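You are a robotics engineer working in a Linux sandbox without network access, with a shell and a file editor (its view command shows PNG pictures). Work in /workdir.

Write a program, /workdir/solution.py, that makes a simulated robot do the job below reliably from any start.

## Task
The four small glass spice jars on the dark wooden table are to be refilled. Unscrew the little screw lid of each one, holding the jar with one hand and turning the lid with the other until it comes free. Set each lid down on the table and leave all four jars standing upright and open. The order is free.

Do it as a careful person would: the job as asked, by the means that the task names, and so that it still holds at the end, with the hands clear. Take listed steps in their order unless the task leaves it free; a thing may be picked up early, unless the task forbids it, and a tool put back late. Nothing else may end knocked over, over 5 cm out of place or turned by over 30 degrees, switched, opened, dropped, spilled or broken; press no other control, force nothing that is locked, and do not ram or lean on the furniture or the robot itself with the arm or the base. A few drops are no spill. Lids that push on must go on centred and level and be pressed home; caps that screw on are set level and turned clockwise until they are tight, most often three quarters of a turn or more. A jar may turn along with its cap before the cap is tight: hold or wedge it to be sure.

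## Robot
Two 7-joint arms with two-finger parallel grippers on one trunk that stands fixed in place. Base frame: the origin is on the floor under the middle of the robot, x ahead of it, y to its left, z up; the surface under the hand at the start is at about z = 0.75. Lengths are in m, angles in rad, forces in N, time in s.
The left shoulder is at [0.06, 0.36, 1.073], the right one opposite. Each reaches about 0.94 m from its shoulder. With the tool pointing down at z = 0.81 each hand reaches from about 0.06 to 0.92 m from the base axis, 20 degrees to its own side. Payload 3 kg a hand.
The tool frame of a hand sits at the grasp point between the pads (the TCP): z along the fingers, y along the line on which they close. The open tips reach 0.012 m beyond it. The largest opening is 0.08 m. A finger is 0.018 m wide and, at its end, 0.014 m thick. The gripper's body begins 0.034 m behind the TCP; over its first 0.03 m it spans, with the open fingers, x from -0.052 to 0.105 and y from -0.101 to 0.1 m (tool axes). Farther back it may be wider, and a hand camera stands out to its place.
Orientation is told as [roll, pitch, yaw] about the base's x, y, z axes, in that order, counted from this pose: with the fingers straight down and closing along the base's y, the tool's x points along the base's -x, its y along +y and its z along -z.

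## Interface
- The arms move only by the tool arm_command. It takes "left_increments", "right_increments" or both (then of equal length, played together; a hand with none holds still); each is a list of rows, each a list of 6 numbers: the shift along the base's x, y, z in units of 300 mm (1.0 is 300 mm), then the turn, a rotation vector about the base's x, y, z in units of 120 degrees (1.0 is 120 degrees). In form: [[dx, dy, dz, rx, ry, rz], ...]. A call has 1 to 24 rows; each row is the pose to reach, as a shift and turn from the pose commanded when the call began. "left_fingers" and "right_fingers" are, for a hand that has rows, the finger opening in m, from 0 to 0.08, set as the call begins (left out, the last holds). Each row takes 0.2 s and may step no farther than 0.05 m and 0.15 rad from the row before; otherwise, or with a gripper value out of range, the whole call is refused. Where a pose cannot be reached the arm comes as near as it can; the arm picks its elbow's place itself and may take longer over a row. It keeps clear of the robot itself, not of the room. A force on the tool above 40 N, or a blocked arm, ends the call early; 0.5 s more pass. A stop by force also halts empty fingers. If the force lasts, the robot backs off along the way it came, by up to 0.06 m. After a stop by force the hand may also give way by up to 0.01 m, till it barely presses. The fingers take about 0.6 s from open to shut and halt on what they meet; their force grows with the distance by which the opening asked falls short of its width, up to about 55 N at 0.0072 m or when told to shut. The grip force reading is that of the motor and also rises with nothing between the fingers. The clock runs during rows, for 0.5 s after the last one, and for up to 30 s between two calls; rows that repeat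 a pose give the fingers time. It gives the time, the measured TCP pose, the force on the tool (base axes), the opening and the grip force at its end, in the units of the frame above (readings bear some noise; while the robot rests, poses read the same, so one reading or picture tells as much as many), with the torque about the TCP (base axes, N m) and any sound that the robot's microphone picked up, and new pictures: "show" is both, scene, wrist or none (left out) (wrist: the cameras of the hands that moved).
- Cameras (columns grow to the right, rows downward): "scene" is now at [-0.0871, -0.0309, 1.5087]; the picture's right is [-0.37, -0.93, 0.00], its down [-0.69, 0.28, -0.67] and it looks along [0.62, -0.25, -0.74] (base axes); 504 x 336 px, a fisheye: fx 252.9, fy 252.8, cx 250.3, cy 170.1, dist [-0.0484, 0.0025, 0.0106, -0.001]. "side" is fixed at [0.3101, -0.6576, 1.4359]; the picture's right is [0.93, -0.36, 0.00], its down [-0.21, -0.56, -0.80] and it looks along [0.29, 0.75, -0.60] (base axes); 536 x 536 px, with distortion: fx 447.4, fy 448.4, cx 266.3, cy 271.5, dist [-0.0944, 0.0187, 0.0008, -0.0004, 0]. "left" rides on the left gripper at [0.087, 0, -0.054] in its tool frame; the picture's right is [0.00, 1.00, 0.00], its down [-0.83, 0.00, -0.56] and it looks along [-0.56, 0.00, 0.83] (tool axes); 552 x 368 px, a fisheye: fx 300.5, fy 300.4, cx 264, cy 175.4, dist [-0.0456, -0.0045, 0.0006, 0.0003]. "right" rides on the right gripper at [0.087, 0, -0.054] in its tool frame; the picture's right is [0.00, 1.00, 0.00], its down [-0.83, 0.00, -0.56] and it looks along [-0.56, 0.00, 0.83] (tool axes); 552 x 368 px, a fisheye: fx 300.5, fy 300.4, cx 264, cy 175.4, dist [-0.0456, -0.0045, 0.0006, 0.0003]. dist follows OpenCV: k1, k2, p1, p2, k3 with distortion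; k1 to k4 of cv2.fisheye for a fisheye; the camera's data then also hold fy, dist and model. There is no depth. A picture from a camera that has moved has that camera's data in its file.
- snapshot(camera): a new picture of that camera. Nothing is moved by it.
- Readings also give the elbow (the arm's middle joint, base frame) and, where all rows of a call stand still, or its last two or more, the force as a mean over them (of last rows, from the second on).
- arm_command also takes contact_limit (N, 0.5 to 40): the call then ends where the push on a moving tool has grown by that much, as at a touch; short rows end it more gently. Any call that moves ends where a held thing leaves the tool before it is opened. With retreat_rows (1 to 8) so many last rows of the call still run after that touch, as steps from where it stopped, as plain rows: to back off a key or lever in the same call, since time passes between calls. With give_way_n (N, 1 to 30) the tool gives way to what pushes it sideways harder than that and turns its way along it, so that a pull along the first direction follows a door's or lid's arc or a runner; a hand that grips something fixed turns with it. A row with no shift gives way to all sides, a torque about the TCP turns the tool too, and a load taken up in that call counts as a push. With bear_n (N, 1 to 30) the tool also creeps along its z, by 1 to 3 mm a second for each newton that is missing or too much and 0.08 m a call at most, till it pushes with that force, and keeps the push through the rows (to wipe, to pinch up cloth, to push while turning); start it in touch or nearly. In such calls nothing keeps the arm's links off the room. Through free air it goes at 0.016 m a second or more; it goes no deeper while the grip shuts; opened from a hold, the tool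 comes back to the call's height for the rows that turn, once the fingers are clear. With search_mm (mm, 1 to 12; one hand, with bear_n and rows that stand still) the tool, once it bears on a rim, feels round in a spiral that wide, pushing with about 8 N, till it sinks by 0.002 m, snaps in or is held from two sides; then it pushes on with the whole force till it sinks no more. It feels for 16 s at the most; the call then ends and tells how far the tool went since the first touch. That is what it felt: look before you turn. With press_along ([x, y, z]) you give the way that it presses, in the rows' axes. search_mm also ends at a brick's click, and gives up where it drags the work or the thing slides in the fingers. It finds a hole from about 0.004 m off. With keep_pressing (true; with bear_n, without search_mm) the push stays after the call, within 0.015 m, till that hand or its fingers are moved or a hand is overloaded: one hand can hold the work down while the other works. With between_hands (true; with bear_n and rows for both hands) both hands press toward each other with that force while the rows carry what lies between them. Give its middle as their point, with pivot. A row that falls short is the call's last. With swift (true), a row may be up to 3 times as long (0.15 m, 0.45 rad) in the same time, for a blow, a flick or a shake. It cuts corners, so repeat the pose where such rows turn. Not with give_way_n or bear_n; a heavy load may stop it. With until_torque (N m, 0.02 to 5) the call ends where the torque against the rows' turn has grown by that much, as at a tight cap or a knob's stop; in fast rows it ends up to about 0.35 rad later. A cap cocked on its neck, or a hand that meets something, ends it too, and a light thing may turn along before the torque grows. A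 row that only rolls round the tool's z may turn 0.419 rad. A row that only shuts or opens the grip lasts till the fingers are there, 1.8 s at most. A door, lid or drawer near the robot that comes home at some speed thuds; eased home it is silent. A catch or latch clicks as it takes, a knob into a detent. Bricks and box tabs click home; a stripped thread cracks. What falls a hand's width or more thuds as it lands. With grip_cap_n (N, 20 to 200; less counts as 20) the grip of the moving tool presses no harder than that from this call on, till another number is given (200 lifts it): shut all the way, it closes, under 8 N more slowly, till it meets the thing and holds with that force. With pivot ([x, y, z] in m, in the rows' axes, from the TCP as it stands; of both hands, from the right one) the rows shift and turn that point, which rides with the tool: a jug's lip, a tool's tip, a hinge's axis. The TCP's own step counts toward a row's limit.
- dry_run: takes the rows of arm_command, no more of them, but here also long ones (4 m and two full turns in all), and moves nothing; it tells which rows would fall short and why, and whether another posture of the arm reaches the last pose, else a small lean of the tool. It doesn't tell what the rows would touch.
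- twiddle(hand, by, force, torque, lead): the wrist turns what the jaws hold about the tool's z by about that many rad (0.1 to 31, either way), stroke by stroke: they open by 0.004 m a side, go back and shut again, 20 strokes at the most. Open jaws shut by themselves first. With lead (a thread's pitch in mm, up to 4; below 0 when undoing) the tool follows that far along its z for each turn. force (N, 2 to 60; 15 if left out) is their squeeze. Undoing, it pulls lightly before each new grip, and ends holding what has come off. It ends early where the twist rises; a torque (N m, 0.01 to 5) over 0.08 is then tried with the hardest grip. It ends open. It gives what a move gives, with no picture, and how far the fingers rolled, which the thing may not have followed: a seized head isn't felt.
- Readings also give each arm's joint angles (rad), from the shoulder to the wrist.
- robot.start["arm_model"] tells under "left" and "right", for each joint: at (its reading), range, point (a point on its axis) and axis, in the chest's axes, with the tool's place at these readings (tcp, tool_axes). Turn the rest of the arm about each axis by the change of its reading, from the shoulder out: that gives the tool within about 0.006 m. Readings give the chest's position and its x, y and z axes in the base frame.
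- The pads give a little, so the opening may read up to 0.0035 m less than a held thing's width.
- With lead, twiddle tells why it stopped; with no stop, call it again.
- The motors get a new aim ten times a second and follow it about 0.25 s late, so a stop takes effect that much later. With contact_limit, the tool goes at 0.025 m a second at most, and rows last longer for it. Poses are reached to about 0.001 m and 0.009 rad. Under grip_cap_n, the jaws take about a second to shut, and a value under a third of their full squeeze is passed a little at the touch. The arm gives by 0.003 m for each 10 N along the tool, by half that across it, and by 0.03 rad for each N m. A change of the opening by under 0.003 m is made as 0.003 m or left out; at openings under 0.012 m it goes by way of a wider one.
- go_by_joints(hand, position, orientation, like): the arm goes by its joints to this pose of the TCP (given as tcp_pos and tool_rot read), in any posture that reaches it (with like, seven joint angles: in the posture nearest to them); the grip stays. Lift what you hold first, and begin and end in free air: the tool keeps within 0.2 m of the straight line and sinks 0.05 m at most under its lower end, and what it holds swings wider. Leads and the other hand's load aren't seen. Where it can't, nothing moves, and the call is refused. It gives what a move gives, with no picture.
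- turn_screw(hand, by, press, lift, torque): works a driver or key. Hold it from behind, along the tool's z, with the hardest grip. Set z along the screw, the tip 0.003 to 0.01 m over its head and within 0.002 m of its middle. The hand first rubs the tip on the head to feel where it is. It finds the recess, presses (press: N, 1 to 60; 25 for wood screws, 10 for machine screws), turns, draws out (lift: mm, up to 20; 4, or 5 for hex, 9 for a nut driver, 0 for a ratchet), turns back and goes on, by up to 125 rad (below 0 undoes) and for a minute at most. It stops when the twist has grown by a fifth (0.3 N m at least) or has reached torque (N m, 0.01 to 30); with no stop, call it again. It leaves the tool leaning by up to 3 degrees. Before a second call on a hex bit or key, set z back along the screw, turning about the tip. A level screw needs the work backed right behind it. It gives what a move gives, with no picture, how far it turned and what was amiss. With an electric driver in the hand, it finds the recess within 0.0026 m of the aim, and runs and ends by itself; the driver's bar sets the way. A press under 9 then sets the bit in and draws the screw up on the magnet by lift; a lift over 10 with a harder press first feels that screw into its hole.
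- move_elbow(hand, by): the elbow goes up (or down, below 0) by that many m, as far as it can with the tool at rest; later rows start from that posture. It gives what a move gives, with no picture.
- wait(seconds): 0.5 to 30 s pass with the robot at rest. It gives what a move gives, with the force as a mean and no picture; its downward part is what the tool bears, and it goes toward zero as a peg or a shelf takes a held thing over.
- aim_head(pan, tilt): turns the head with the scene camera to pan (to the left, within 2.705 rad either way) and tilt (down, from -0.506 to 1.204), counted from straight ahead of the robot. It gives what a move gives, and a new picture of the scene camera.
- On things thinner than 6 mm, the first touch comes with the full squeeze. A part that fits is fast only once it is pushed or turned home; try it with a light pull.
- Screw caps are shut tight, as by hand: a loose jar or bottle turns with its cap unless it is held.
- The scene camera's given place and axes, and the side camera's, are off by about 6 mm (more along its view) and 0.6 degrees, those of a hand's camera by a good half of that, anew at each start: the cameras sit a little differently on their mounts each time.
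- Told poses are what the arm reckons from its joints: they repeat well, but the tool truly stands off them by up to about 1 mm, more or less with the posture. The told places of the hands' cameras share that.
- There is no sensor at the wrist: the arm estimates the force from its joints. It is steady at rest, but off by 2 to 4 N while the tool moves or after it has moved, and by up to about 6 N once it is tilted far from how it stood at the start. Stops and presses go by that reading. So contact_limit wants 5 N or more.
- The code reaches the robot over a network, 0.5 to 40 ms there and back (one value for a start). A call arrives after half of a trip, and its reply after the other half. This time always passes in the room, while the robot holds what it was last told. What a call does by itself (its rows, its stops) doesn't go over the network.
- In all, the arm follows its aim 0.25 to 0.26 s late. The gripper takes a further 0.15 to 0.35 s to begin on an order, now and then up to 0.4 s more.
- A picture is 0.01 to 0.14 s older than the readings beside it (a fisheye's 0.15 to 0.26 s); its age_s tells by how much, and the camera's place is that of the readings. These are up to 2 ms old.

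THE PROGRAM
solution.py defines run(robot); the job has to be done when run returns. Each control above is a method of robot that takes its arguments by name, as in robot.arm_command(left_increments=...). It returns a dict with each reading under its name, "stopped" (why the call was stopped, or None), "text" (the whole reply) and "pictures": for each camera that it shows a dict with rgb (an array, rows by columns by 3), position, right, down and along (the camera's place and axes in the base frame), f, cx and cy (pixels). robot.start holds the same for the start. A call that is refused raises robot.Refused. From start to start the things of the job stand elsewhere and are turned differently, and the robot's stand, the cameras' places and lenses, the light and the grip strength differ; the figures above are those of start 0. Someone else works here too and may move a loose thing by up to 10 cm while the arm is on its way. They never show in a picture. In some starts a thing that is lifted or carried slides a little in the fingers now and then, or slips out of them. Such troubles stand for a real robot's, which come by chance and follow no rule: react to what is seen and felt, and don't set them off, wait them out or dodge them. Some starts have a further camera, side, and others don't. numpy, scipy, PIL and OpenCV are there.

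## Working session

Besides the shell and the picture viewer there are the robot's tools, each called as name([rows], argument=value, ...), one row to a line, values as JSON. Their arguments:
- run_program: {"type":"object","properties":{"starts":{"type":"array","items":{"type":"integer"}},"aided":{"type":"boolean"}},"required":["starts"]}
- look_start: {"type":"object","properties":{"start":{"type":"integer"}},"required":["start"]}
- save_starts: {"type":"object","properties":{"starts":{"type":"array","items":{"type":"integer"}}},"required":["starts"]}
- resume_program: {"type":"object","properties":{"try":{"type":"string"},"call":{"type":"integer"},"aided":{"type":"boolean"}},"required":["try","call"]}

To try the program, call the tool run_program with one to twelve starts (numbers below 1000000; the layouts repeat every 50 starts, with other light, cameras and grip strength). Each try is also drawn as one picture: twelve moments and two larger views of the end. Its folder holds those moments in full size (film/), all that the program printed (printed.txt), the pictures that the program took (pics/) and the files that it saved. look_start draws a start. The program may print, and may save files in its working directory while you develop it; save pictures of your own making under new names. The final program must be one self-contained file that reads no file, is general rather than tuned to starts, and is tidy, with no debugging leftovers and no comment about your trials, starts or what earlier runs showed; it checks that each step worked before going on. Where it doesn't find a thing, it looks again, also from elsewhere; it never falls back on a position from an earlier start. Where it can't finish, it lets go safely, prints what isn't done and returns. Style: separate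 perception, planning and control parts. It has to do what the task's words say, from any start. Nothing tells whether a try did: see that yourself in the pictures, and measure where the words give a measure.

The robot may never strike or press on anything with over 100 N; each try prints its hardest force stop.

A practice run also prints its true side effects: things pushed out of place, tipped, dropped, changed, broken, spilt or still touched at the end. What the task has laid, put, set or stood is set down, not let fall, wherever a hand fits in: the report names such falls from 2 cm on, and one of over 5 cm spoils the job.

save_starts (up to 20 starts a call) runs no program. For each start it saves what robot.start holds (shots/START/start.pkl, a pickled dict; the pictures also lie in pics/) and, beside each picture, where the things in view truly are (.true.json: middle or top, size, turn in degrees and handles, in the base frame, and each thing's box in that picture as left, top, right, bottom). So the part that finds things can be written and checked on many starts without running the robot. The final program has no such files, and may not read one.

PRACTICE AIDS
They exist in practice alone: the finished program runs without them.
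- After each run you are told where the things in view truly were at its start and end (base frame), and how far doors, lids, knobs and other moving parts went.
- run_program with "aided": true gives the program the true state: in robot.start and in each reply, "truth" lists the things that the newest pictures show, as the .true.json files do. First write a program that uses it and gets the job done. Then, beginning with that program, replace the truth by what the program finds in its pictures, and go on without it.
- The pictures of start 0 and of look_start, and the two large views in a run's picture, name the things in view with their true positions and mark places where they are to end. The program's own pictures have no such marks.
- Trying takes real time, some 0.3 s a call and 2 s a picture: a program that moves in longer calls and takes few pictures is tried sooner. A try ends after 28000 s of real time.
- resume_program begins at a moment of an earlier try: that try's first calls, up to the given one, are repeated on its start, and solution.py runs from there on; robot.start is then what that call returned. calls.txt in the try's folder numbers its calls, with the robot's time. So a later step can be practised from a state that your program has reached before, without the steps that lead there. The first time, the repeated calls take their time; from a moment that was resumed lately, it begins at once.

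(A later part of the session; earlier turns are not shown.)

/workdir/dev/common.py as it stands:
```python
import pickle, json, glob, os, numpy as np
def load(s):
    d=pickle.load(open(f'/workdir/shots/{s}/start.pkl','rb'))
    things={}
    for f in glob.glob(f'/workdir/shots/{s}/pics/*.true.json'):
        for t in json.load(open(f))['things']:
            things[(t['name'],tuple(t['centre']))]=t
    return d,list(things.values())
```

View /workdir/runs/054_start745/film.png

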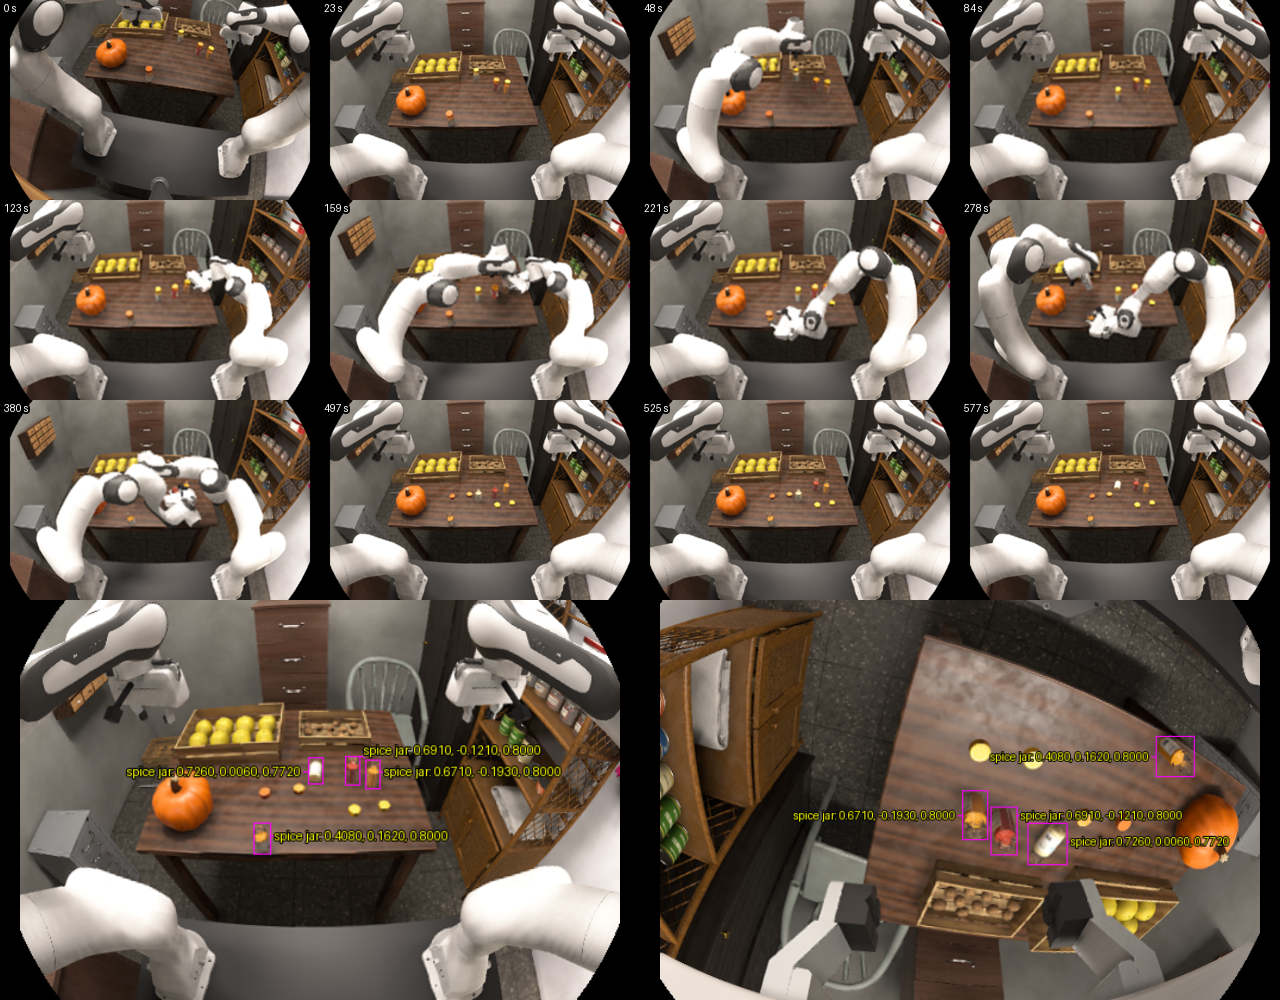

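```bash
cd /workdir && cat dev/p1_view.py dev/p2_lids.py
```

```text
# ======================================================================================
# Perception
# ======================================================================================

class View:
    """A picture with its camera, and with the pixels that the robot covers."""

    def __init__(self, camera, picture, robot_spheres, mount_error=None):
        self.camera = camera
        self.picture = picture
        self.told_position = np.array(picture["position"], float)
        told_axes = np.array([picture["right"], picture["down"], picture["along"]], float)
        self.told_axes = Rotation.from_matrix(told_axes).as_matrix()
        self.correct(np.zeros(6) if mount_error is None else mount_error)
        self.rgb = np.asarray(picture["rgb"], np.float32)
        self.uncovered = self._uncovered(robot_spheres)

    def correct(self, mount_error):
        """Apply the camera's mounting error: a shift and a turn in its own axes."""
        self.position = self.told_position + mount_error[:3] @ self.told_axes
        self.axes = Rotation.from_rotvec(mount_error[3:]).as_matrix() @ self.told_axes

    def project(self, points):
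        x, y, z = np.moveaxis((points - self.position) @ self.axes.T, -1, 0)
        radius = np.hypot(x, y) + 1e-12
        angle = np.minimum(np.arctan2(radius, z), 1.4)
        k = self.picture.get("dist", (0, 0, 0, 0))
        scale = angle * np.polyval([k[3], k[2], k[1], k[0], 1.0], angle ** 2) / radius
        return np.stack([self.picture["cx"] + self.picture["f"] * x * scale,
                         self.picture["cy"] + self.picture.get("fy", self.picture["f"]) * y * scale], axis=-1)

    def sample(self, image, pixels):
        flat = pixels.reshape(-1, pixels.shape[-2], 2).astype(np.float32)
        values = cv2.remap(image, flat[..., 0], flat[..., 1], cv2.INTER_LINEAR)
        return values.reshape(pixels.shape[:-1] + image.shape[2:])

    def sees(self, points):
        return self.sample(self.uncovered, self.project(np.atleast_2d(points))) > 0.99

    def paint_spheres(self, image, spheres, value, extra_pixels=0):
        offsets = spheres[:, :3] - self.position
        ranges = np.linalg.norm(offsets, axis=1)
        ahead = (offsets @ self.axes[2] > 0.3 * ranges) & (ranges > 1.3 * spheres[:, 3])
        for sphere, reach in zip(spheres[ahead], ranges[ahead]):
            radius = 1.1 * self.picture["f"] * np.arcsin(sphere[3] / reach) + extra_pixels
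            cv2.circle(image, tuple(int(v) for v in self.project(sphere[:3])), int(radius), value, -1)

    def _uncovered(self, robot_spheres):
        rows, columns = np.indices(self.rgb.shape[:2])
        off_axis = np.hypot(columns - self.picture["cx"], rows - self.picture["cy"]) / self.picture["f"]
        uncovered = (off_axis < 0.95).astype(np.float32)
        self.paint_spheres(uncovered, robot_spheres, 0.0, extra_pixels=4)
        return uncovered

    def tints(self, blur):
        """Brightness, redness, and the yellowness that the table's wood lacks; all logarithmic."""
        red, green, blue = np.moveaxis(np.log(cv2.GaussianBlur(self.rgb, (0, 0), blur) + 8.0), -1, 0)
        return red, red - green, green - blue - 0.6 * (red - green)

    def lid_likeness(self, blur, colour_cap=np.inf):
        """Lids are brighter and yellower than whatever lies around them."""
        brightness, redness, yellowness = self.tints(blur)
        return brightness + np.minimum(0.35 * redness + 0.9 * yellowness, colour_cap)

    def spice_likeness(self):
        """Spices are brighter, redder or yellower than the wood that shows around them."""
        brightness, redness, yellowness = self.tints(0.7)
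        return brightness + 0.6 * redness + 0.4 * yellowness


class Grid:
    """Square cells over a rectangle of the base frame's x and y."""

    def __init__(self, low, high, cell):
        self.low, self.cell = np.array(low, float), cell
        axes = [np.arange(a, b, cell) for a, b in zip(low, high)]
        self.points = np.stack(np.meshgrid(*axes, indexing="ij"), axis=-1)
        self.shape = self.points.shape[:2]

    @classmethod
    def around(cls, xy, reach, cell):
        return cls(np.asarray(xy)[:2] - reach, np.asarray(xy)[:2] + reach + cell / 2, cell)

    def index(self, xy):
        cells = np.rint((np.asarray(xy)[..., :2] - self.low) / self.cell).astype(int)
        return tuple(np.moveaxis(np.clip(cells, 0, np.subtract(self.shape, 1)), -1, 0))

    def peaks(self, score, least, apart):
        """The local maxima of a score as (score, xy), the best first."""
        highest = ndimage.maximum_filter(score, 2 * int(apart / self.cell) + 1)
        cells = np.argwhere((score == highest) & (score > least))
        return sorted(((score[i, j], self.points[i, j]) for i, j in cells), key=lambda peak: -peak[0])


WORK_AREA = (0.2, -0.6), (1.05, 0.75)


def ring(count):
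    angles = np.arange(count) * 2 * np.pi / count
    return np.column_stack([np.cos(angles), np.sin(angles)])


def disc_scores(view, grid, top):
    """For each cell, how well the lid or the spice at that height stands out on all sides; -1 if unseen."""
    plane = view.project(at_height(grid.points, top))
    if top == SPICE_TOP:
        upper = lower = view.sample(view.spice_likeness(), plane)
    else:
        upper = view.sample(view.lid_likeness(0.7, colour_cap=0.6), plane)
        lower = view.sample(view.lid_likeness(0.7), view.project(at_height(grid.points, top - LID_HEIGHT)))
    away = grid.points - view.position[:2]
    pixel = np.hypot(np.linalg.norm(away, axis=-1), view.position[2] - top).mean() / view.picture["f"]
    gap = float(np.clip(1.8 * pixel, 0.0035, 0.007))

    def shifted(image, offset):
        matrix = np.float32([[1, 0, offset[1] / grid.cell], [0, 1, offset[0] / grid.cell]])
        return cv2.warpAffine(image, matrix, image.shape[::-1], flags=cv2.INTER_LINEAR | cv2.WARP_INVERSE_MAP,
                              borderMode=cv2.BORDER_REPLICATE)

    contrasts = []
    for outward in ring(16):
        inner, outer = outward * (LID_RADIUS - gap), outward * (LID_RADIUS + gap)
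        top_edge = np.minimum(shifted(upper, inner), shifted(upper, 0.4 * inner)) - shifted(upper, outer)
        bottom_edge = shifted(lower, inner) - shifted(lower, outer)
        contrasts.append(np.tanh(np.where(away @ outward > 0, top_edge, bottom_edge)))
    score = np.sort(contrasts, axis=0)[2:10].mean(0)
    seen = ndimage.minimum_filter(view.sample(view.uncovered, plane), int(2 * LID_RADIUS / grid.cell)) > 0.99
    return np.where(seen, score, -1.0)


def wall_scores(view, grid):
    """For each cell, how much of the sides and the foot of a jar standing there shows as an edge."""
    tints = np.dstack(view.tints(0.8)) * np.float32([1.0, 2.5, 2.5])
    away = grid.points - view.position[:2]
    grazing = np.arccos(np.clip(-JAR_RADIUS / np.linalg.norm(away, axis=-1, keepdims=True).clip(1e-6), -1, 1))
    share = np.concatenate([np.zeros(8), np.linspace(0, 1, 10)[1:-1], np.ones(8)])
    angles = np.arctan2(away[..., 1:], away[..., :1]) + grazing + share * 2 * (np.pi - grazing)
    outward = np.stack([np.cos(angles), np.sin(angles), np.zeros_like(angles)], axis=-1)
    side = np.linspace(TABLE_Z + 0.01, SPICE_TOP, 8)
    axis = at_height(grid.points, 0.0)[:, :, None] + np.outer([*side, *[TABLE_Z + 0.003] * 8, *side], UP)
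    inside, outside = (view.sample(tints, view.project(axis + radius * outward))
                       for radius in (JAR_RADIUS - 0.0025, JAR_RADIUS + 0.0005))
    seen = view.sees(axis + (JAR_RADIUS + 0.002) * outward) & view.sees(axis + (JAR_RADIUS - 0.004) * outward)
    return (seen * np.tanh(np.linalg.norm(inside - outside, axis=-1) / 0.4)).sum(-1) / seen.sum(-1).clip(12)


def rim_scores(view, grid):
    """For each cell, how well the thin speckled ring of an open jar's rim shows there."""
    rims = at_height(grid.points, RIM_TOP)
    per_mm = 0.001 * view.picture["f"] / np.linalg.norm(rims - view.position, axis=-1).mean()
    brightness = view.tints(0.6)[0]
    detail = cv2.GaussianBlur(np.abs(brightness - cv2.GaussianBlur(brightness, (0, 0), per_mm)), (0, 0), per_mm / 2)
    inside, on, outside = (view.sample(detail, view.project(rims[:, :, None] + at_height(radius * ring(32), 0.0)))
                           for radius in NECK_RADIUS + np.array([-0.006, -0.001, 0.004]))
    return np.sort(np.tanh((on - (inside + outside) / 2) / 0.05), axis=-1)[..., :24].mean(-1)


def fit_jar(views, xy, reach):
    """The place within reach of a guess where a jar's outline best meets the edges, and how well."""
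    grid = Grid.around(xy, reach, 0.001)
    score = np.mean([wall_scores(view, grid) for view in views], axis=0)
    best = np.argmax(score - 0.05 * (distance(grid.points, xy) / reach) ** 2)
    return grid.points.reshape(-1, 2)[best], float(score.flat[best])


def lid_outline(view, centre):
    """Points on the outline of a lid whose top has this centre: their pixels and outward normals."""
    away = centre[:2] - view.position[:2]
    start = np.arctan2(away[1], away[0])
    grazing = np.arccos(np.clip(-LID_RADIUS / max(np.linalg.norm(away), 1e-6), -1, 1))
    far = np.linspace(-grazing, grazing, 26)[1:-1]
    near = np.linspace(grazing, 2 * np.pi - grazing, 12)[1:-1]
    sides = np.repeat([-grazing, grazing], 4)
    angles = start + np.concatenate([far, near, sides])
    depths = np.concatenate([np.full(len(far), 0.0008), np.full(len(near), LID_HEIGHT),
                             np.tile(np.linspace(0.003, LID_HEIGHT - 0.002, 4), 2)])
    outward = np.column_stack([np.cos(angles), np.sin(angles), np.zeros(len(angles))])
    points = centre + LID_RADIUS * outward - np.outer(depths, UP)
    tangents = np.cross(UP, outward)
    tangents[-len(sides):] = UP
    pixels = view.project(points)
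    normals = (view.project(points + 1e-4 * tangents) - pixels)[:, ::-1] * [1, -1]
    normals /= np.linalg.norm(normals, axis=1, keepdims=True) + 1e-12
    normals *= np.sign((normals * (view.project(points + 1e-4 * outward) - pixels)).sum(1))[:, None]
    return points - centre, pixels, normals


def fit_lid(view, xy, top):
    """Fit a lid's outline to the edges near it. Gives the centre of its top and the share of edges met."""
    likeness = view.lid_likeness(0.6)
    centre = at_height(xy, top)
    per_mm = 0.001 * view.picture["f"] / np.linalg.norm(centre - view.position)
    for search_mm in (4.0, 2.5, 1.5, 1.5):
        offsets, pixels, normals = lid_outline(view, centre)
        reach = max(search_mm * per_mm, 2.0)
        steps = np.linspace(-reach, reach, 41)
        probes = pixels[:, None] + steps[:, None] * normals[:, None]
        drop = view.sample(likeness, probes - normals[:, None]) - view.sample(likeness, probes + normals[:, None])
        drop = ndimage.gaussian_filter1d(drop, 0.4 / (steps[1] - steps[0]), axis=1, mode="nearest")
        best = drop.argmax(1)
        weights = np.clip(drop.max(1) / 0.25, 0, 1) * (best > 0) * (best < len(steps) - 1)
        edges = pixels + steps[best, None] * normals
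        tolerance = max(0.5, 0.4 * per_mm)

        def misses(point):
            return ((view.project(point + offsets) - edges) * normals).sum(1) / tolerance

        def residuals(point):
            return np.append(weights * misses(point), (point[2] - top) / 0.003)

        centre = optimize.least_squares(residuals, centre, loss="soft_l1", x_scale=0.001).x
    return centre, float(np.mean((weights > 0.3) & (np.abs(misses(centre)) < 2)))


@dataclass(eq=False)
class Sighting:
    """The centre of a lid's top, or of the spice in an open jar, as one picture shows it."""
    view: View
    ray: np.ndarray
    top: float
    quality: float

    @classmethod
    def through(cls, view, point, top, quality):
        return cls(view, view.axes @ (point - view.position) / np.linalg.norm(point - view.position), top, quality)

    def place(self, top=None):
        """Where the thing is, or where it would be with its top at another height."""
        ray = self.ray @ self.view.axes
        return (self.view.position + ray * ((top or self.top) - self.view.position[2]) / ray[2])[:2]

    def miss(self, xy):
        """The angle, as a small vector, by which the ray passes the thing if it is at that place."""
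        toward = self.view.axes @ (at_height(xy, self.top) - self.view.position)
        return toward / np.linalg.norm(toward) - self.ray


def sight_lids(view, top, grid, allowed):
    """The lids with their tops at that height that a view shows in the allowed cells, the clearest first."""
    score = np.where(allowed, disc_scores(view, grid, top), -1.0)
    found = []
    for contrast, xy in grid.peaks(score, 0.1, 0.009)[:12]:
        centre, support = fit_lid(view, xy, top)
        from_above = view.position[2] - centre[2] > 0.4 * np.linalg.norm(centre - view.position)
        if support > 0.6 and abs(centre[2] - top) < 0.03 and from_above:
            found.append(Sighting.through(view, centre, top, contrast * support ** 2))
    distinct = []
    for sighting in sorted(found, key=lambda s: -s.quality):
        if all(distance(sighting.place(), other.place()) > 2 * LID_RADIUS for other in distinct):
            distinct.append(sighting)
    return distinct


def group_sightings(sightings, tolerance):
    """Sightings from different views, grouped by the lid that they show."""
    groups = []
    for sighting in sorted(sightings, key=lambda s: -s.quality):
        open_groups = [group for group in groups if all(s.view is not sighting.view for s in group)]
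        gaps = [distance(np.mean([s.place() for s in group], axis=0), sighting.place()) for group in open_groups]
        if gaps and min(gaps) < tolerance:
            open_groups[int(np.argmin(gaps))].append(sighting)
        else:
            groups.append([sighting])
    return groups


def sight_open_jars(views, grid, allowed):
    """Groups of sightings of the spice that shows from above in upright open jars."""
    scores = np.array([disc_scores(view, grid, SPICE_TOP) for view in views]).clip(0)
    groups = []
    for _, xy in grid.peaks(allowed * (scores.sum(0) - scores.max(0)), 0.08, 0.015)[:12]:
        witnesses = [(view, score[grid.index(xy)]) for view, score in zip(views, scores) if score[grid.index(xy)] > 0]
        xy, fit = fit_jar([view for view, _ in witnesses], xy, 0.006)
        if fit > 0.2:
            groups.append([Sighting.through(view, at_height(xy, SPICE_TOP), SPICE_TOP, score)
                           for view, score in witnesses])
    return groups


def clarity(track):
    return sum(sorted(sighting.quality for sighting in track)[-3:])


def find_things(views, table, tolerance):
    """Shut jars, open jars and loose lids, each as its sightings. Where two claim a sighting, the clearer has it."""
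    grid = Grid(*WORK_AREA, 0.003)
    allowed = table.may_carry(grid.points, -0.01, -0.01)
    groups = sight_open_jars(views, grid, allowed)
    for top in (JAR_TOP, LAID_LID_TOP):
        groups += group_sightings([s for view in views for s in sight_lids(view, top, grid, allowed)], tolerance)
    tracks = []
    for group in sorted(groups, key=clarity, reverse=True):
        claimed = [s for track in tracks for s in track]
        own = [s for s in group if not any(s.view is c.view and distance(s.place(), c.place(s.top)) < LID_RADIUS
                                           for c in claimed)]
        if len(own) > 1 and clarity(own) > 0.3 and all(distance(own[0].place(), t[0].place()) > 0.03 for t in tracks):
            tracks.append(own)
    return tracks


def sight_again(view, top, xy, tolerance):
    """The sighting of a thing in a view from close by, or None if it is not at its place."""
    if top == SPICE_TOP:
        grid = Grid.around(xy, 0.03, 0.001)
        peaks = grid.peaks(rim_scores(view, grid) + 0.5 * wall_scores(view, grid), 0.45, 0.03)
        sightings = [Sighting.through(view, at_height(place, top), top, score) for score, place in peaks]
    else:
        grid = Grid.around(xy, 0.06, 0.0015)
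        sightings = [sighting for reach in (0.002, 0.03)
                     for sighting in sight_lids(view, top, grid, distance(grid.points, xy) < reach)]
    best = max(sightings, key=lambda sighting: sighting.quality, default=None)
    return best if best and distance(best.place(), xy) < tolerance else None


def shifted_between_pads(before, after, grasp_point):
    """Whether the thing between a hand's pads has moved sideways from one picture of its camera to the next."""
    column, row = np.rint(before.project(grasp_point)).astype(int)
    first, second = (cv2.GaussianBlur(np.log(view.rgb + 8.0), (0, 0), 1.0) for view in (before, after))
    match = cv2.matchTemplate(second[row - 95:row + 40, column - 70:column + 70],
                              first[row - 85:row + 30, column - 40:column + 40], cv2.TM_CCOEFF_NORMED).max(0)
    return abs(match.argmax() - len(match) // 2) > 3


class Calibration:
    """How the cameras sit on their mounts, learnt from lids that were seen at rest from several poses."""

    HAND_SPREAD = np.array([0.002, 0.002, 0.003, 0.004, 0.004, 0.004])
    RAY_NOISE = 0.0015

    def __init__(self):
        self.errors = {camera: np.zeros(6) for camera in HANDS + ("scene",)}
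        self.spread = np.array([self.HAND_SPREAD, self.HAND_SPREAD, 2 * self.HAND_SPREAD])
        self.tracks = []

    def tolerance(self):
        """How far apart two cameras may place the same thing."""
        return 0.02 if self.tracks else 0.04

    def misses(self, track, xy):
        weights = [1 / np.hypot(self.RAY_NOISE, 0.0005 / np.linalg.norm(at_height(xy, s.top) - s.view.position))
                   for s in track]
        return np.concatenate([weight * s.miss(xy) for weight, s in zip(weights, track)])

    def locate(self, track):
        """The place that best explains the sightings of one lid."""
        return optimize.least_squares(lambda xy: self.misses(track, xy), track[-1].place(),
                                      loss="soft_l1", x_scale=0.001).x

    def learn(self, tracks):
        """Adjust the mounting errors and the lids' places together, over these tracks and the earlier ones."""
        self.tracks = tracks = self.tracks + tracks
        views = {sighting.view for track in tracks for sighting in track}

        def residuals(unknowns):
            self.errors = dict(zip(self.errors, unknowns[:18].reshape(3, 6) * self.spread))
            for view in views:
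                view.correct(self.errors[view.camera])
            places = unknowns[18:].reshape(-1, 2) / 1000
            return np.concatenate([unknowns[:18]] + [self.misses(*pair) for pair in zip(tracks, places)])

        guess = [(np.array(list(self.errors.values())) / self.spread).ravel()]
        guess += [1000 * track[-1].place() for track in tracks]
        residuals(optimize.least_squares(residuals, np.concatenate(guess), loss="soft_l1", f_scale=2.0, max_nfev=12).x)
```

```bash
cd /workdir && cat dev/mont.py; sed -n 325,380p runs/054_start745/calls.txt | tr '\n' ';'; echo; ls runs/054_start745/pics/*.png | sed 's/.*\///' | sort -n | tail -30 | tr '\n' ' '; echo; ls runs/054_start717/pics/*.png | sed 's/.*\///' | sort -n | tr '\n' ' '; ls runs/054_start745/film
```

```text
from common import *
import cv2, sys
cam=sys.argv[1]; ss=[int(x) for x in sys.argv[3:]]; nc=int(sys.argv[2])
ims=[]
for s in ss:
    d,T=load(s); im=d['pictures'][cam]['rgb'].copy()
    cv2.putText(im,str(s),(5,20),0,0.7,(255,255,0),2); ims.append(im)
while len(ims)%nc: ims.append(ims[0]*0)
M=np.vstack([np.hstack(ims[i:i+nc]) for i in range(0,len(ims),nc)])
cv2.imwrite(f'/workdir/dev/m_{cam}.png',M[...,::-1])
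325 502.3 s arm_command;326 503.4 s wait;327 503.4 s snapshot;328 508.3 s arm_command;329 510.7 s arm_command;330 511.6 s arm_command;331 513.7 s arm_command;332 515.7 s arm_command;333 517.2 s arm_command;334 517.2 s snapshot;335 518.3 s arm_command;336 518.3 s snapshot;337 519.5 s arm_command;338 521.6 s arm_command;339 524.1 s go_by_joints;340 525.2 s wait;341 525.2 s snapshot;342 525.2 s snapshot;343 525.2 s snapshot;344 529.8 s go_by_joints;345 531.1 s arm_command;346 532.2 s wait;347 532.2 s snapshot;348 536.3 s arm_command;349 538.2 s arm_command;350 539.2 s arm_command;351 542.1 s arm_command;352 543.4 s arm_command;353 544.5 s arm_command;354 544.5 s snapshot;355 545.5 s arm_command;356 545.5 s snapshot;357 546.5 s arm_command;358 546.5 s snapshot;359 547.4 s arm_command;360 549.5 s arm_command;361 552.2 s go_by_joints;362 553.2 s wait;363 553.2 s snapshot;364 553.2 s snapshot;365 553.3 s snapshot;366 556.6 s arm_command;367 557.7 s wait;368 557.7 s snapshot;369 561.6 s arm_command;370 562.6 s wait;371 562.7 s snapshot;372 565.0 s go_by_joints;373 568.7 s arm_command;374 569.7 s wait;375 569.7 s snapshot;376 573.7 s arm_command;377 574.7 s wait;378 574.7 s snapshot;379 577.0 s go_by_joints;
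296_left.png 297_right.png 298_scene.png 302_left.png 305_left.png 309_left.png 345_right.png 347_right.png 352_left.png 354_left.png 359_left.png 360_right.png 361_scene.png 365_right.png 372_right.png 374_right.png 380_left.png 381_right.png 382_scene.png 386_right.png 393_right.png 395_right.png 397_right.png 403_left.png 404_right.png 405_scene.png 408_left.png 411_left.png 415_right.png 418_right.png 
000_left.png 000_right.png 000_scene.png 000_side.png 003_scene.png 005_left.png 006_right.png 007_scene.png 010_left.png 014_left.png 017_left.png 021_left.png 022_right.png 023_scene.png 027_right.png 030_right.png 034_right.png 037_left.png 038_right.png 039_scene.png 046_left.png 062_left.png 065_left.png 071_left.png 072_right.png 073_scene.png 078_left.png 094_left.png 097_left.png 102_left.png 103_right.png 104_scene.png 110_right.png 119_right.png 121_right.png 123_right.png 126_right.png 128_right.png 130_right.png 134_right.png 136_right.png 138_right.png 141_right.png 143_right.png 146_right.png 149_right.png 151_right.png 153_right.png 156_right.png 159_right.png 161_right.png 164_right.png 166_right.png 168_right.png 171_right.png 174_right.png 176_right.png 179_right.png 181_right.png 183_right.png 186_right.png 189_right.png 191_right.png 00_0s.png
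01_23s.png
02_48s.png
03_84s.png
04_123s.png
05_159s.png
06_221s.png
07_278s.png
08_380s.png
09_497s.png
10_525s.png
11_577s.png
```

```bash
cd /workdir && cat dev/p3_table.py dev/p4_things.py dev/p5_plan.py
```

```text
class Table:
    """The table's outline and the fixed things on it: the crates, and the tall pumpkin."""

    IN_FRONT = np.array([0.56, 0.03])

    def __init__(self, views):
        self.grid = Grid((0.1, -0.75), (1.25, 0.9), 0.005)
        self.from_edge = self._outline(views)
        self.pumpkin = self._pumpkin(next(view for view in views if view.camera == "scene"))
        self.from_crates = self._crates(views)

    def _tints_from_above(self, view, z):
        """The tints on a level plane, counted from those of the wood, and what is seen of the plane."""
        pixels = view.project(at_height(self.grid.points, z))
        seen = view.sample(view.uncovered, pixels) > 0.99
        middle = seen & (np.abs(self.grid.points - self.IN_FRONT) < [0.15, 0.22]).all(-1)
        tints = [ndimage.gaussian_filter(view.sample(tint, pixels), 0.8) for tint in view.tints(0.8)]
        return [tint - np.median(tint[middle if middle.any() else seen]) for tint in tints] + [seen]

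    def _outline(self, views):
        """Fit the front and side edges of the wood. Gives each cell's distance inward from them."""
        votes, voters = 0.0, 1e-6
        for view in views:
            brightness, redness, _, seen = self._tints_from_above(view, TABLE_Z)
            votes = votes + seen * np.clip((redness + 0.2 * brightness + 0.17) / 0.06, -1, 1)
            voters = voters + seen
        wood = votes / voters

        def edge(offsets, band):
            bins = np.rint(offsets[band] / self.grid.cell).astype(int)
            values, bins = wood[band][bins >= 0], bins[bins >= 0]
            profile = np.bincount(bins, values) / np.maximum(np.bincount(bins), 20)
            step = -ndimage.gaussian_filter1d(profile, 2.0, order=1)
            first = np.argmax((step > 0.6 * step.max()) & (step == ndimage.maximum_filter1d(step, 9)))
            return step[first], first * self.grid.cell

        fits = []
        for angle in np.radians(np.arange(-25, 25.1, 0.5)):
            ahead, aside = np.moveaxis((self.grid.points - self.IN_FRONT) @ turn(2, angle)[:2, :2], -1, 0)
            a, front = edge(-ahead, np.abs(aside) < 0.25)
            (b, right), (c, left) = (edge(sign * aside, np.abs(ahead - 0.05) < 0.16) for sign in (-1, 1))
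            fits.append((a + b + c, np.minimum.reduce([ahead + front, aside + right, left - aside])))
        return max(fits, key=lambda fit: fit[0])[1]

    def _pumpkin(self, scene):
        """The pumpkin as an upright cylinder (x, y, radius, top), from its outline at half its height."""
        _, redness, yellowness, seen = self._tints_from_above(scene, TABLE_Z + 0.075)
        orange = np.minimum(redness, yellowness).clip(0, 0.3) * (seen & (self.from_edge > -0.03))
        orange = ndimage.gaussian_filter(orange, 0.04 / self.grid.cell)
        from_core = distance(self.grid.points, self.grid.points.reshape(-1, 2)[orange.argmax()])
        coloured = ndimage.binary_closing((yellowness > 0.13) & (from_core < 0.17), iterations=2)
        depth = ndimage.distance_transform_edt(ndimage.binary_fill_holes(coloured)) * self.grid.cell
        if orange.max() < 0.1 or depth.max() < 0.06:
            return np.empty((0, 4))
        return np.array([[*self.grid.points[depth > 0.7 * depth.max()].mean(0), depth.max() + 0.005, PUMPKIN_TOP]])

    def _crates(self, views):
        """Each cell's distance from the broad patches where no view shows bare wood."""
        taken = self.from_edge > 0.01
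        for view in views:
            _, redness, yellowness, seen = self._tints_from_above(view, TABLE_Z)
            bare = seen & (yellowness < 0.085) & (yellowness > -0.12) & (redness < 0.3) & (redness > -0.17)
            taken &= ~ndimage.binary_opening(bare, iterations=2)
        for x, y, radius, _ in self.pumpkin:
            taken &= distance(self.grid.points, [x, y]) > radius + 0.01
        disc = np.hypot(*np.mgrid[-8:9, -8:9]) <= 8.3
        broad = ndimage.binary_dilation(ndimage.binary_opening(taken, disc), iterations=4) & taken
        if not broad.any():
            return np.ones(self.grid.shape)
        return ndimage.distance_transform_edt(~broad) * self.grid.cell

    def follow_pumpkin(self, scene):
        """Take up the pumpkin's new place if it has been moved."""
        pumpkin = self._pumpkin(scene)
        if len(pumpkin) and (distance(pumpkin, self.pumpkin) > 0.025).all():
            self.pumpkin = pumpkin

    def may_carry(self, xy, from_edge=0.0, from_things=0.005):
        """Whether places lie on the bare table, so far from its edges and from the fixed things."""
        cells = self.grid.index(xy)
        free = (self.from_edge[cells] > from_edge) & (self.from_crates[cells] > from_things)
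        for x, y, radius, _ in self.pumpkin:
            free &= distance(xy, [x, y]) > radius + from_things
        return free


@dataclass(eq=False)
class Thing:
    """A jar or a loose lid, with its sightings in the latest survey and what has been done with it."""
    kind: Kind
    place: np.ndarray
    track: list = field(default_factory=list)
    moves: list = field(default_factory=list)
    moved_at: float = 0.0
    lid_in_doubt: bool = False
    set_down: bool = False
    failures: int = 0

    @property
    def home(self):
        """Where it stood before the robot first moved it."""
        return self.moves[0].route[0] if self.moves else self.place

    def is_away(self):
        return self.kind is not LID and distance(self.place, self.home) > IN_PLACE

    def lid_may_sit_askew(self):
        return self.kind is SHUT_JAR and self.lid_in_doubt

    def likeness(self, seen):
        """How much speaks for a thing that was seen being this one; it may have been moved in the meantime."""
        if seen.kind is not self.kind and not (self.lid_in_doubt and seen.kind is not LID):
            return 0.0
        return max(min(clarity(seen.track), 1.0) - 0.2 - np.sqrt(min(distance(self.place, seen.place), 0.2)), 0.0)

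    def __str__(self):
        return f"the {self.kind.name} at x = {self.place[0]:.2f}, y = {self.place[1]:.2f}"


class Inventory:
    """The jars and the loose lids, followed from survey to survey."""

    def __init__(self):
        self.things = []

    def of(self, *kinds):
        return [thing for thing in self.things if thing.kind in kinds]

    def missing(self, kind):
        """How many jars, or how many lids of open jars, have not been found so far."""
        if kind is LID:
            return max(len(self.of(OPEN_JAR)) - len(self.of(LID)), 0)
        return JAR_COUNT - len(self.of(SHUT_JAR, OPEN_JAR))

    def all_seen(self):
        return not self.missing(SHUT_JAR) and not self.missing(LID) and all(thing.track for thing in self.things)

    def update(self, tracks, calibration):
        kinds = {kind.top: kind for kind in (SHUT_JAR, OPEN_JAR, LID)}
        found = [Thing(kinds[track[0].top], calibration.locate(track), track) for track in tracks]
        likeness = np.array([[thing.likeness(seen) for seen in found] for thing in self.things], ndmin=2)
        matches = {self.things[i]: found[j] for i, j in zip(*optimize.linear_sum_assignment(-likeness))
                   if likeness[i, j] > 0}
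        for thing in self.things:
            seen = matches.get(thing, Thing(thing.kind, thing.place))
            thing.kind, thing.track = seen.kind, seen.track
            if distance(seen.place, thing.place) > 0.015:
                thing.place, thing.failures = seen.place, 0
            elif not thing.lid_may_sit_askew():
                thing.place = seen.place
        for kind in (SHUT_JAR, LID):
            new = [seen for seen in found if seen.kind is kind and seen not in matches.values()]
            self.things += [seen for seen in new if clarity(seen.track) > 0.5][:self.missing(kind)]


# ======================================================================================
# Planning
# ======================================================================================

HOVER_Z = TABLE_Z + 0.25
HOLD_Z = TABLE_Z + 0.063
HOLD_OPENING = 0.07
HOLD_STANDOFF = 0.035
LID_OPENING = 0.056
LID_CARRY_Z = JAR_TOP + 0.033
LOW_LIFT, LIFT_OVER_LIDS, LIFT_OVER_JARS = 0.007, 0.032, 0.125
STROKE = 80.0
NO_SPHERES = np.empty((0, 4))


def padded(spheres):
    """Spheres with a safety margin: a small one on the hand, a larger one on the arm's links."""
    radii = spheres[..., 3:]
    return np.concatenate([spheres[..., :3], radii + np.maximum(0.35 * (radii - 0.015), 0.002)], axis=-1)


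def shifted_to(spheres, places, lift=0.0):
    """Copies (place, sphere, xyzr) of spheres, shifted from the origin to each of the places."""
    return spheres + np.pad(at_height(places, lift), ((0, 0), (0, 1)))[:, None]


def gaps_between(spheres, others):
    a, b = spheres[..., :3], others[..., :3]
    squares = (a ** 2).sum(-1)[..., None] + (b ** 2).sum(-1)[..., None, :] - 2 * a @ np.swapaxes(b, -1, -2)
    return np.sqrt(np.abs(squares)) - spheres[..., 3:] - others[..., None, :, 3]


def gaps_to_posts(spheres, posts):
    """Gaps (..., sphere, post) to upright cylinders (x, y, radius, top) that stand on the table."""
    aside = distance(spheres[..., None, :], posts) - posts[:, 2]
    above = spheres[..., 2:3] - posts[:, 3]
    return np.hypot(aside.clip(0), above.clip(0)) - spheres[..., 3:]


def as_posts(places, top):
    return np.array([[x, y, JAR_RADIUS + 0.006, top + 0.004] for x, y in places]).reshape(-1, 4)


@dataclass
class Room:
    """Everything that an arm has to keep clear of."""
    table: Table
    jars: list
    lids: list
    robot: np.ndarray

    HALF_WIDTH = 0.68
    HEAD_MAST = np.array([[-0.12, 0.0, 0.1, 1.7]])

    def without(self, place):
        return replace(self, jars=[xy for xy in self.jars if xy is not place],
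                       lids=[xy for xy in self.lids if xy is not place])

    def beside(self, arm, joints, opening=FULL_OPENING):
        return replace(self, robot=padded(arm.spheres(joints, opening)[0]))

    def clearance(self, spheres):
        """The least gap between each set of spheres and the things on the table."""
        spheres = padded(spheres)
        posts = np.vstack([as_posts(self.jars, JAR_TOP), as_posts(self.lids, LAID_LID_TOP),
                           self.table.pumpkin + [0, 0, 0.012, 0.01], self.HEAD_MAST])
        from_crates = self.table.from_crates[self.table.grid.index(spheres)] - 0.015
        to_crates = np.hypot(from_crates.clip(0), (spheres[..., 2] - CRATE_TOP).clip(0)) - spheres[..., 3]
        return np.minimum(gaps_to_posts(spheres, posts).min(-1), to_crates).min(-1)

    def admits(self, arm, joints, opening=FULL_OPENING):
        """Whether all these postures keep off the things, the table, the walls and the robot itself."""
        spheres = arm.spheres(joints, opening)
        moving = padded(spheres[:, Arm.MOVING])
        return bool((moving[..., 2] - moving[..., 3]).min() > TABLE_Z
                    and (np.abs(moving[..., 1]) + moving[..., 3]).max() < self.HALF_WIDTH
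                    and self.clearance(spheres[:, Arm.MOVING]).min() > 0
                    and gaps_between(moving, self.robot).min(initial=1.0) > 0
                    and gaps_between(spheres[:, Arm.WRIST_AND_HAND], spheres[:, Arm.UPPER_ARM]).min() > 0.03)

    def has_room(self, places, from_edge, from_things):
        """Whether places lie on the bare table with so much room around them."""
        free = self.table.may_carry(places, from_edge, from_things)
        for xy in self.jars + self.lids:
            free &= distance(places, xy) > JAR_RADIUS + from_things
        return free

    def spots(self, spacing, from_edge, from_things):
        places = Grid(*WORK_AREA, spacing).points.reshape(-1, 2)
        return places[self.has_room(places, from_edge, from_things)]

    def nearness_to_edge(self, places, within):
        return (within - self.table.from_edge[self.table.grid.index(places)]).clip(0)

    def nearness_to_crates(self, places, within):
        return (within - self.table.from_crates[self.table.grid.index(places)]).clip(0)


@dataclass
class Reach:
    """One arm's way: by its joints to the first pose, and from there straight from pose to pose."""
    hand: str
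    poses: list
    postures: np.ndarray


@dataclass
class Opening:
    """How one jar is opened where it stands, the room that this takes, and the room that its lid must leave."""
    heading: float
    holder: Reach
    turner: Reach
    swept: np.ndarray
    reserved: np.ndarray


@dataclass
class Transfer:
    """How a jar or a loose lid is taken by its top and set down at the end of a route."""
    route: list
    lift: float
    reach: Reach
    swept: np.ndarray


def hold_poses(xy, heading):
    """Above, before and around the jar's body, with the hand level and its camera up."""
    axes = attitude(heading, 88.0, 180.0)
    back = -direction(heading)
    return [(at_height(xy, z) + offset * back, axes)
            for z, offset in ((HOVER_Z, HOLD_STANDOFF), (HOLD_Z, HOLD_STANDOFF), (HOLD_Z, 0.002))]


def turn_poses(xy, heading):
    """High and close above the lid, and on it as a stroke begins and ends, leaning away from the holder."""
    begin, end = (attitude(heading + 180.0 + sweep, 18.0) for sweep in (-STROKE / 2, STROKE / 2))
    grip = at_height(xy, JAR_TOP - 0.003)
    away = direction(heading)
    return [(at_height(xy, HOVER_Z) + 0.04 * away, begin), (grip + 0.05 * UP + 0.015 * away, begin),
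            (grip, begin), (grip, end)]


def shortest_routes(grid, cost, start):
    """For each cell that can be reached from a place, the cell before it on the cheapest route."""
    first = tuple(int(i) for i in grid.index(start))
    before, frontier = {}, [(0.0, first, None)]
    steps = [(i, j, np.hypot(i, j)) for i in (-1, 0, 1) for j in (-1, 0, 1) if i or j]
    while frontier:
        spent, cell, source = heapq.heappop(frontier)
        if cell in before:
            continue
        before[cell] = source
        for i, j, length in steps:
            near = (cell[0] + i, cell[1] + j)
            inside = 0 <= near[0] < grid.shape[0] and 0 <= near[1] < grid.shape[1]
            if inside and near not in before and np.isfinite(cost[near]):
                heapq.heappush(frontier, (spent + length * cost[near], near, cell))
    return before


class Passage:
    """The routes between the things that are open to a hand with its load, from where it takes the load."""

    RANGE = 0.6
    LOAD_FOOT = np.column_stack([at_height((JAR_RADIUS - 0.003) * ring(8), TABLE_Z + 0.004), np.full(8, 0.004)])

    def __init__(self, thing, axes, lift, room):
        self.start, self.axes, self.lift, self.room = thing.place, axes, lift, room
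        self.shape = np.vstack([place_hand(thing.kind.grip_z * UP, axes, LID_OPENING), self.LOAD_FOOT])

    def gaps(self, places, lift=0.0):
        return self.room.clearance(shifted_to(self.shape, places, lift))

    def _map(self):
        grid = Grid.around(self.start, self.RANGE, 0.01)
        over_table = self.room.table.may_carry(grid.points, 0.01, -0.01)
        gaps = np.full(grid.shape, -1.0)
        gaps[over_table] = self.gaps(grid.points[over_table], self.lift)
        passable = gaps >= np.clip(gaps[grid.index(self.start)], -0.02, 0.002)
        cost = 1 + 400 * (0.025 - gaps).clip(0) + 400 * self.room.nearness_to_edge(grid.points, 0.06)
        return grid, shortest_routes(grid, np.where(passable, cost, np.inf), self.start)

    def route(self, target):
        """The places on the way to a target, or None."""
        grid, before = self._map
        cells = [tuple(int(i) for i in grid.index(target))]
        if distance(target, self.start) > self.RANGE or cells[0] not in before:
            return None
        while before[cells[-1]]:
            cells.append(before[cells[-1]])
        return [self.start] + [grid.points[cell] for cell in cells[-3:0:-2]] + [target]


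def in_the_way(places, top, reserved):
    """Whether a thing at each of these places would stand where the arms or their loads have to go later."""
    return gaps_to_posts(reserved, as_posts(places, top)).min(0, initial=1.0) < 0.01


def lid_place_cost(places, start, room, reserved):
    """A lid is best set down close by, with bare table around it, and out of the way."""
    return (distance(places, start) + 2 * room.nearness_to_edge(places, 0.15) + room.nearness_to_crates(places, 0.16)
            + 0.5 * in_the_way(places, LAID_LID_TOP, reserved))


class Planner:
    """Finds ways for the arms from their resting postures."""

    def __init__(self, arms, resting):
        self.arms, self.resting = arms, resting

    @staticmethod
    def awkwardness(xy):
        """How far places lie outside the patch where both arms work with ease."""
        return np.linalg.norm((np.abs(xy - np.array([0.52, 0.0])) - [0.08, 0.17]).clip(0), axis=-1)

    def with_other_at_rest(self, room, hand):
        return room.beside(self.arms[OTHER[hand]], self.resting[OTHER[hand]])

    def can_take_pose(self, hand, position, axes):
        arm = self.arms[hand]
        return bool((arm.margin(arm.postures(position, axes, samples=48)) > 0.15).any())

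    def can_swing(self, hand, start, end, room):
        return room.admits(self.arms[hand], np.linspace(start, end, 24))

    def can_follow(self, hand, joints, poses, room):
        """Whether the arm can go on from a posture straight through the poses, and from there back to rest."""
        arm = self.arms[hand]
        (position,), (axes,) = arm.tool(joints)
        (path,), (keeps_up,) = arm.follow(joints, along([(position, axes)] + poses))
        return bool(keeps_up and arm.margin(path).min() > 0.1 and room.admits(arm, path, LID_OPENING)
                    and self.can_swing(hand, path[-1], self.resting[hand], room))

    def reach(self, hand, poses, room, opening):
        """The most natural posture from which the arm follows the poses, or None."""
        arm = self.arms[hand]
        starts = arm.postures(*poses[0], samples=48)
        starts = starts[arm.margin(starts) > 0.15]
        if not len(starts):
            return None
        paths, keeps_up = arm.follow(starts, poses[:1] + along(poses))
        margins = arm.margin(paths).min(1)
        effort = np.linalg.norm(starts - self.resting[hand], axis=1) - 3 * np.minimum(margins, 0.5)
        for k in np.argsort(effort):
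            if (keeps_up[k] and margins[k] > 0.15 and room.admits(arm, paths[k], opening)
                    and self.can_swing(hand, self.resting[hand], starts[k], room)):
                return Reach(hand, poses, paths[k])
        return None

    def swept(self, reach, opening):
        """The low spheres that an arm passes through on its way."""
        spheres = self.arms[reach.hand].spheres(reach.postures, opening)[:, Arm.MOVING].reshape(-1, 4)
        return padded(spheres[spheres[:, 2] - spheres[:, 3] < JAR_TOP + 0.03])

    def openings(self, jar, room):
        """Ways to open a jar where it stands, the best first."""
        around = room.without(jar)
        choices = []
        for heading in np.arange(-150.0, 151.0, 10.0):
            hands = [place_hand(*pose, HOLD_OPENING) for pose in hold_poses(jar, heading)[1:]]
            hands += [place_hand(*pose, LID_OPENING) for pose in along(turn_poses(jar, heading)[1:])]
            gap = around.clearance(np.vstack(hands))
            for hand in HANDS:
                if gap > 0 and -SIDE[hand] * heading >= -30:
                    awkward = abs(heading + 75 * SIDE[hand]) / 90 - SIDE[hand] * jar[1]
                    choices.append((awkward - 40 * min(gap, 0.025), hand, heading))
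        for _, hand, heading in sorted(choices):
            holder = self.reach(hand, hold_poses(jar, heading), self.with_other_at_rest(around, hand), HOLD_OPENING)
            if holder is None:
                continue
            held = around.beside(self.arms[hand], holder.postures[-1], 2 * JAR_RADIUS)
            turner = self.reach(OTHER[hand], turn_poses(jar, heading), held, LID_OPENING)
            with_slack = replace(room, robot=held.robot + [0, 0, 0, 0.004])
            if turner and self.lid_way(turner.hand, turner.postures[-1], with_slack, NO_SPHERES):
                swept = np.vstack([self.swept(holder, FULL_OPENING), self.swept(turner, FULL_OPENING)])
                yield Opening(heading, holder, turner, swept, NO_SPHERES)

    def lid_way(self, hand, joints, room, reserved):
        """Poses that take a freed lid up, across and down to a nearby place on the table, or None."""
        (start,), (axes,) = self.arms[hand].tool(joints)
        places = room.spots(0.02, 0.05, 0.045)
        places = places[distance(places, start) < 0.35]
        cost = lid_place_cost(places, start, room, reserved)
        choices = []
        for sweep in (0.0, -0.7, -1.4, 0.7):
            turned = turn(2, sweep) @ axes
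            hands = shifted_to(place_hand(LAID_LID_TOP * UP, turned, LID_OPENING), places)
            free = (room.clearance(hands) > 0.006) & (gaps_between(hands, room.robot).min((1, 2), initial=1.0) > 0.01)
            choices += [(cost[k] + 0.02 * abs(sweep), k, turned, free) for k in np.flatnonzero(free)]
        for _, k, turned, untried in sorted(choices, key=lambda choice: choice[0]):
            if untried[k]:
                untried &= distance(places, places[k]) > 0.03
                poses = [(at_height(start, LID_CARRY_Z), axes)]
                poses += [(at_height(places[k], z), turned) for z in (LID_CARRY_Z, LAID_LID_TOP + 0.012, HOVER_Z)]
                if self.can_take_pose(hand, *poses[2]) and self.can_follow(hand, joints, poses, room):
                    return poses[:3]
        return None

    def transfers(self, thing, room, lift, targets, costs, suits=lambda target: True):
        """Ways to take a thing from above and carry it to a target that suits, the best first; one for each grip."""
        around, grip_z = room.without(thing.place), thing.kind.grip_z
        grip = at_height(thing.place, grip_z)
        choices = []
        for heading, lean in itertools.product(np.arange(-180.0, 180.0, 20.0), thing.kind.leans):
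            passage = Passage(thing, attitude(heading, lean), lift, around)
            gap = around.clearance(place_hand(grip, passage.axes, LID_OPENING))
            for hand in HANDS:
                if gap > 0 and self.can_take_pose(hand, grip, passage.axes):
                    gaps = passage.gaps(targets)
                    awkward = abs(heading) / 120 + abs(lean) / 50 + 2 * distance(grip, self.arms[hand].shoulder)
                    total = costs + awkward - 60 * min(gap, 0.02) - 40 * np.minimum(gaps, 0.02)
                    choices += [(total[k], hand, passage, targets[k]) for k in np.flatnonzero(gaps > 0.001)]
        tries_left = {(hand, passage): 4 for _, hand, passage, _ in choices}
        for _, hand, passage, target in sorted(choices, key=lambda choice: choice[0]):
            if not tries_left[hand, passage] or not self.can_take_pose(hand, at_height(target, grip_z), passage.axes):
                continue
            route = suits(tuple(target)) and passage.route(target)
            if route:
                ends = [[at_height(xy, z) for z in (HOVER_Z, grip_z + LOW_LIFT)] for xy in (grip, target)]
                way = ends[0] + [at_height(xy, grip_z + lift) for xy in route] + ends[1][::-1]
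                reach = self.reach(hand, [(position, passage.axes) for position in way],
                                   self.with_other_at_rest(around, hand), 2 * LID_RADIUS)
                tries_left[hand, passage] = 0 if reach else tries_left[hand, passage] - 1
                if reach:
                    swept = np.vstack([self.swept(reach, LID_OPENING), *shifted_to(passage.LOAD_FOOT, route)])
                    yield Transfer(route, lift, reach, swept)

    def ways_into_the_clear(self, jar, room, lift, reserved):
        """Ways to move a jar to where it can be opened without hindering the others; best so near that it may stay."""
        around = room.without(jar.place)
        nearby = jar.home + 0.03 * ring(12)
        places = np.vstack([nearby[around.has_room(nearby, 0.045, 0.035)], around.spots(0.04, 0.07, 0.07)])
        places = places[distance(places, jar.place) > 0.02]
        cost = (distance(places, jar.place) + 3 * self.awkwardness(places) + in_the_way(places, JAR_TOP, reserved)
                + 0.4 * (distance(places, jar.home) > IN_PLACE))

        @functools.cache
        def can_be_opened(target):
            tried = target + np.vstack([[0.0, 0.0], 0.008 * ring(3)])
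            return all(any(self.openings(xy, replace(around, jars=around.jars + [xy]))) for xy in tried)

        return self.transfers(jar, room, lift, places, 5 * cost, can_be_opened)

    def ways_home(self, jar, room, lift, reserved):
        """Ways to put a jar back where it stood, or as near to there as is safe."""
        places = Grid.around(jar.home, 0.028, 0.007).points.reshape(-1, 2)
        places = places[(distance(places, jar.home) < 0.03) & room.table.may_carry(places, 0.025)]
        cost = (distance(places, jar.home) + 2 * room.nearness_to_edge(places, 0.045)
                + 0.01 * in_the_way(places, JAR_TOP, reserved))
        return self.transfers(jar, room, lift, places, 30 * cost)

    def ways_aside(self, lid, room, lift, reserved):
        """Ways to take up a loose lid and set it down out of the way."""
        places = room.without(lid.place).spots(0.02, 0.05, 0.045)
        return self.transfers(lid, room, lift, places, 5 * lid_place_cost(places, lid.place, room, reserved))

    def steps(self, things, room):
        """What can be done now, as (thing, plan), the most pressing first.

        Fallen lids are cleared up first. Jars are moved before any is opened, and put back after all are open,
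        the last one first. For a thing on which a plan has failed, another is chosen.
        """
        def choose(plans, thing):
            return [None, *itertools.islice(plans, 2 * thing.failures + 1)][-1]

        def reserved_by_others(thing):
            ahead = [plan.swept for jar, plan in openings.items() if plan and jar is not thing]
            back = [move.swept for jar in away if jar is not thing or jar.kind is SHUT_JAR for move in jar.moves]
            return np.vstack([NO_SPHERES] + ahead + back)

        def moves(loads, ways, lifts):
            for lift, thing in itertools.product(lifts, loads):
                plan = choose(ways(thing, room, lift, reserved_by_others(thing)), thing)
                if plan:
                    yield thing, plan

        shut = sorted((thing for thing in things if thing.kind is SHUT_JAR), key=lambda t: -self.awkwardness(t.place))
        away = sorted((thing for thing in things if thing.is_away()), key=lambda thing: -thing.moved_at)
        fallen = [thing for thing in things if thing.kind is LID and not thing.set_down]
        openings = {jar: choose(self.openings(jar.place, room), jar) for jar in shut if jar.failures < 2}
        hemmed_in = [jar for jar in shut if not openings.get(jar)]
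        yield from moves(fallen, self.ways_aside, [LOW_LIFT, LIFT_OVER_LIDS])
        yield from moves(hemmed_in, self.ways_into_the_clear, [LOW_LIFT])
        for jar, plan in openings.items():
            if plan:
                yield jar, replace(plan, reserved=reserved_by_others(jar))
        yield from moves(hemmed_in, self.ways_into_the_clear, [LIFT_OVER_LIDS, LIFT_OVER_JARS])
        returning = [jar for jar in away if jar.kind is OPEN_JAR]
        yield from moves(returning, self.ways_home, [LOW_LIFT])
        hindering = [thing for thing in things if thing.kind is LID and not thing.moves
                     and in_the_way([thing.place], LAID_LID_TOP, reserved_by_others(thing)).any()]
        yield from moves(hindering, self.ways_aside, [LOW_LIFT])
        yield from moves(returning, self.ways_home, [LIFT_OVER_LIDS, LIFT_OVER_JARS])
```

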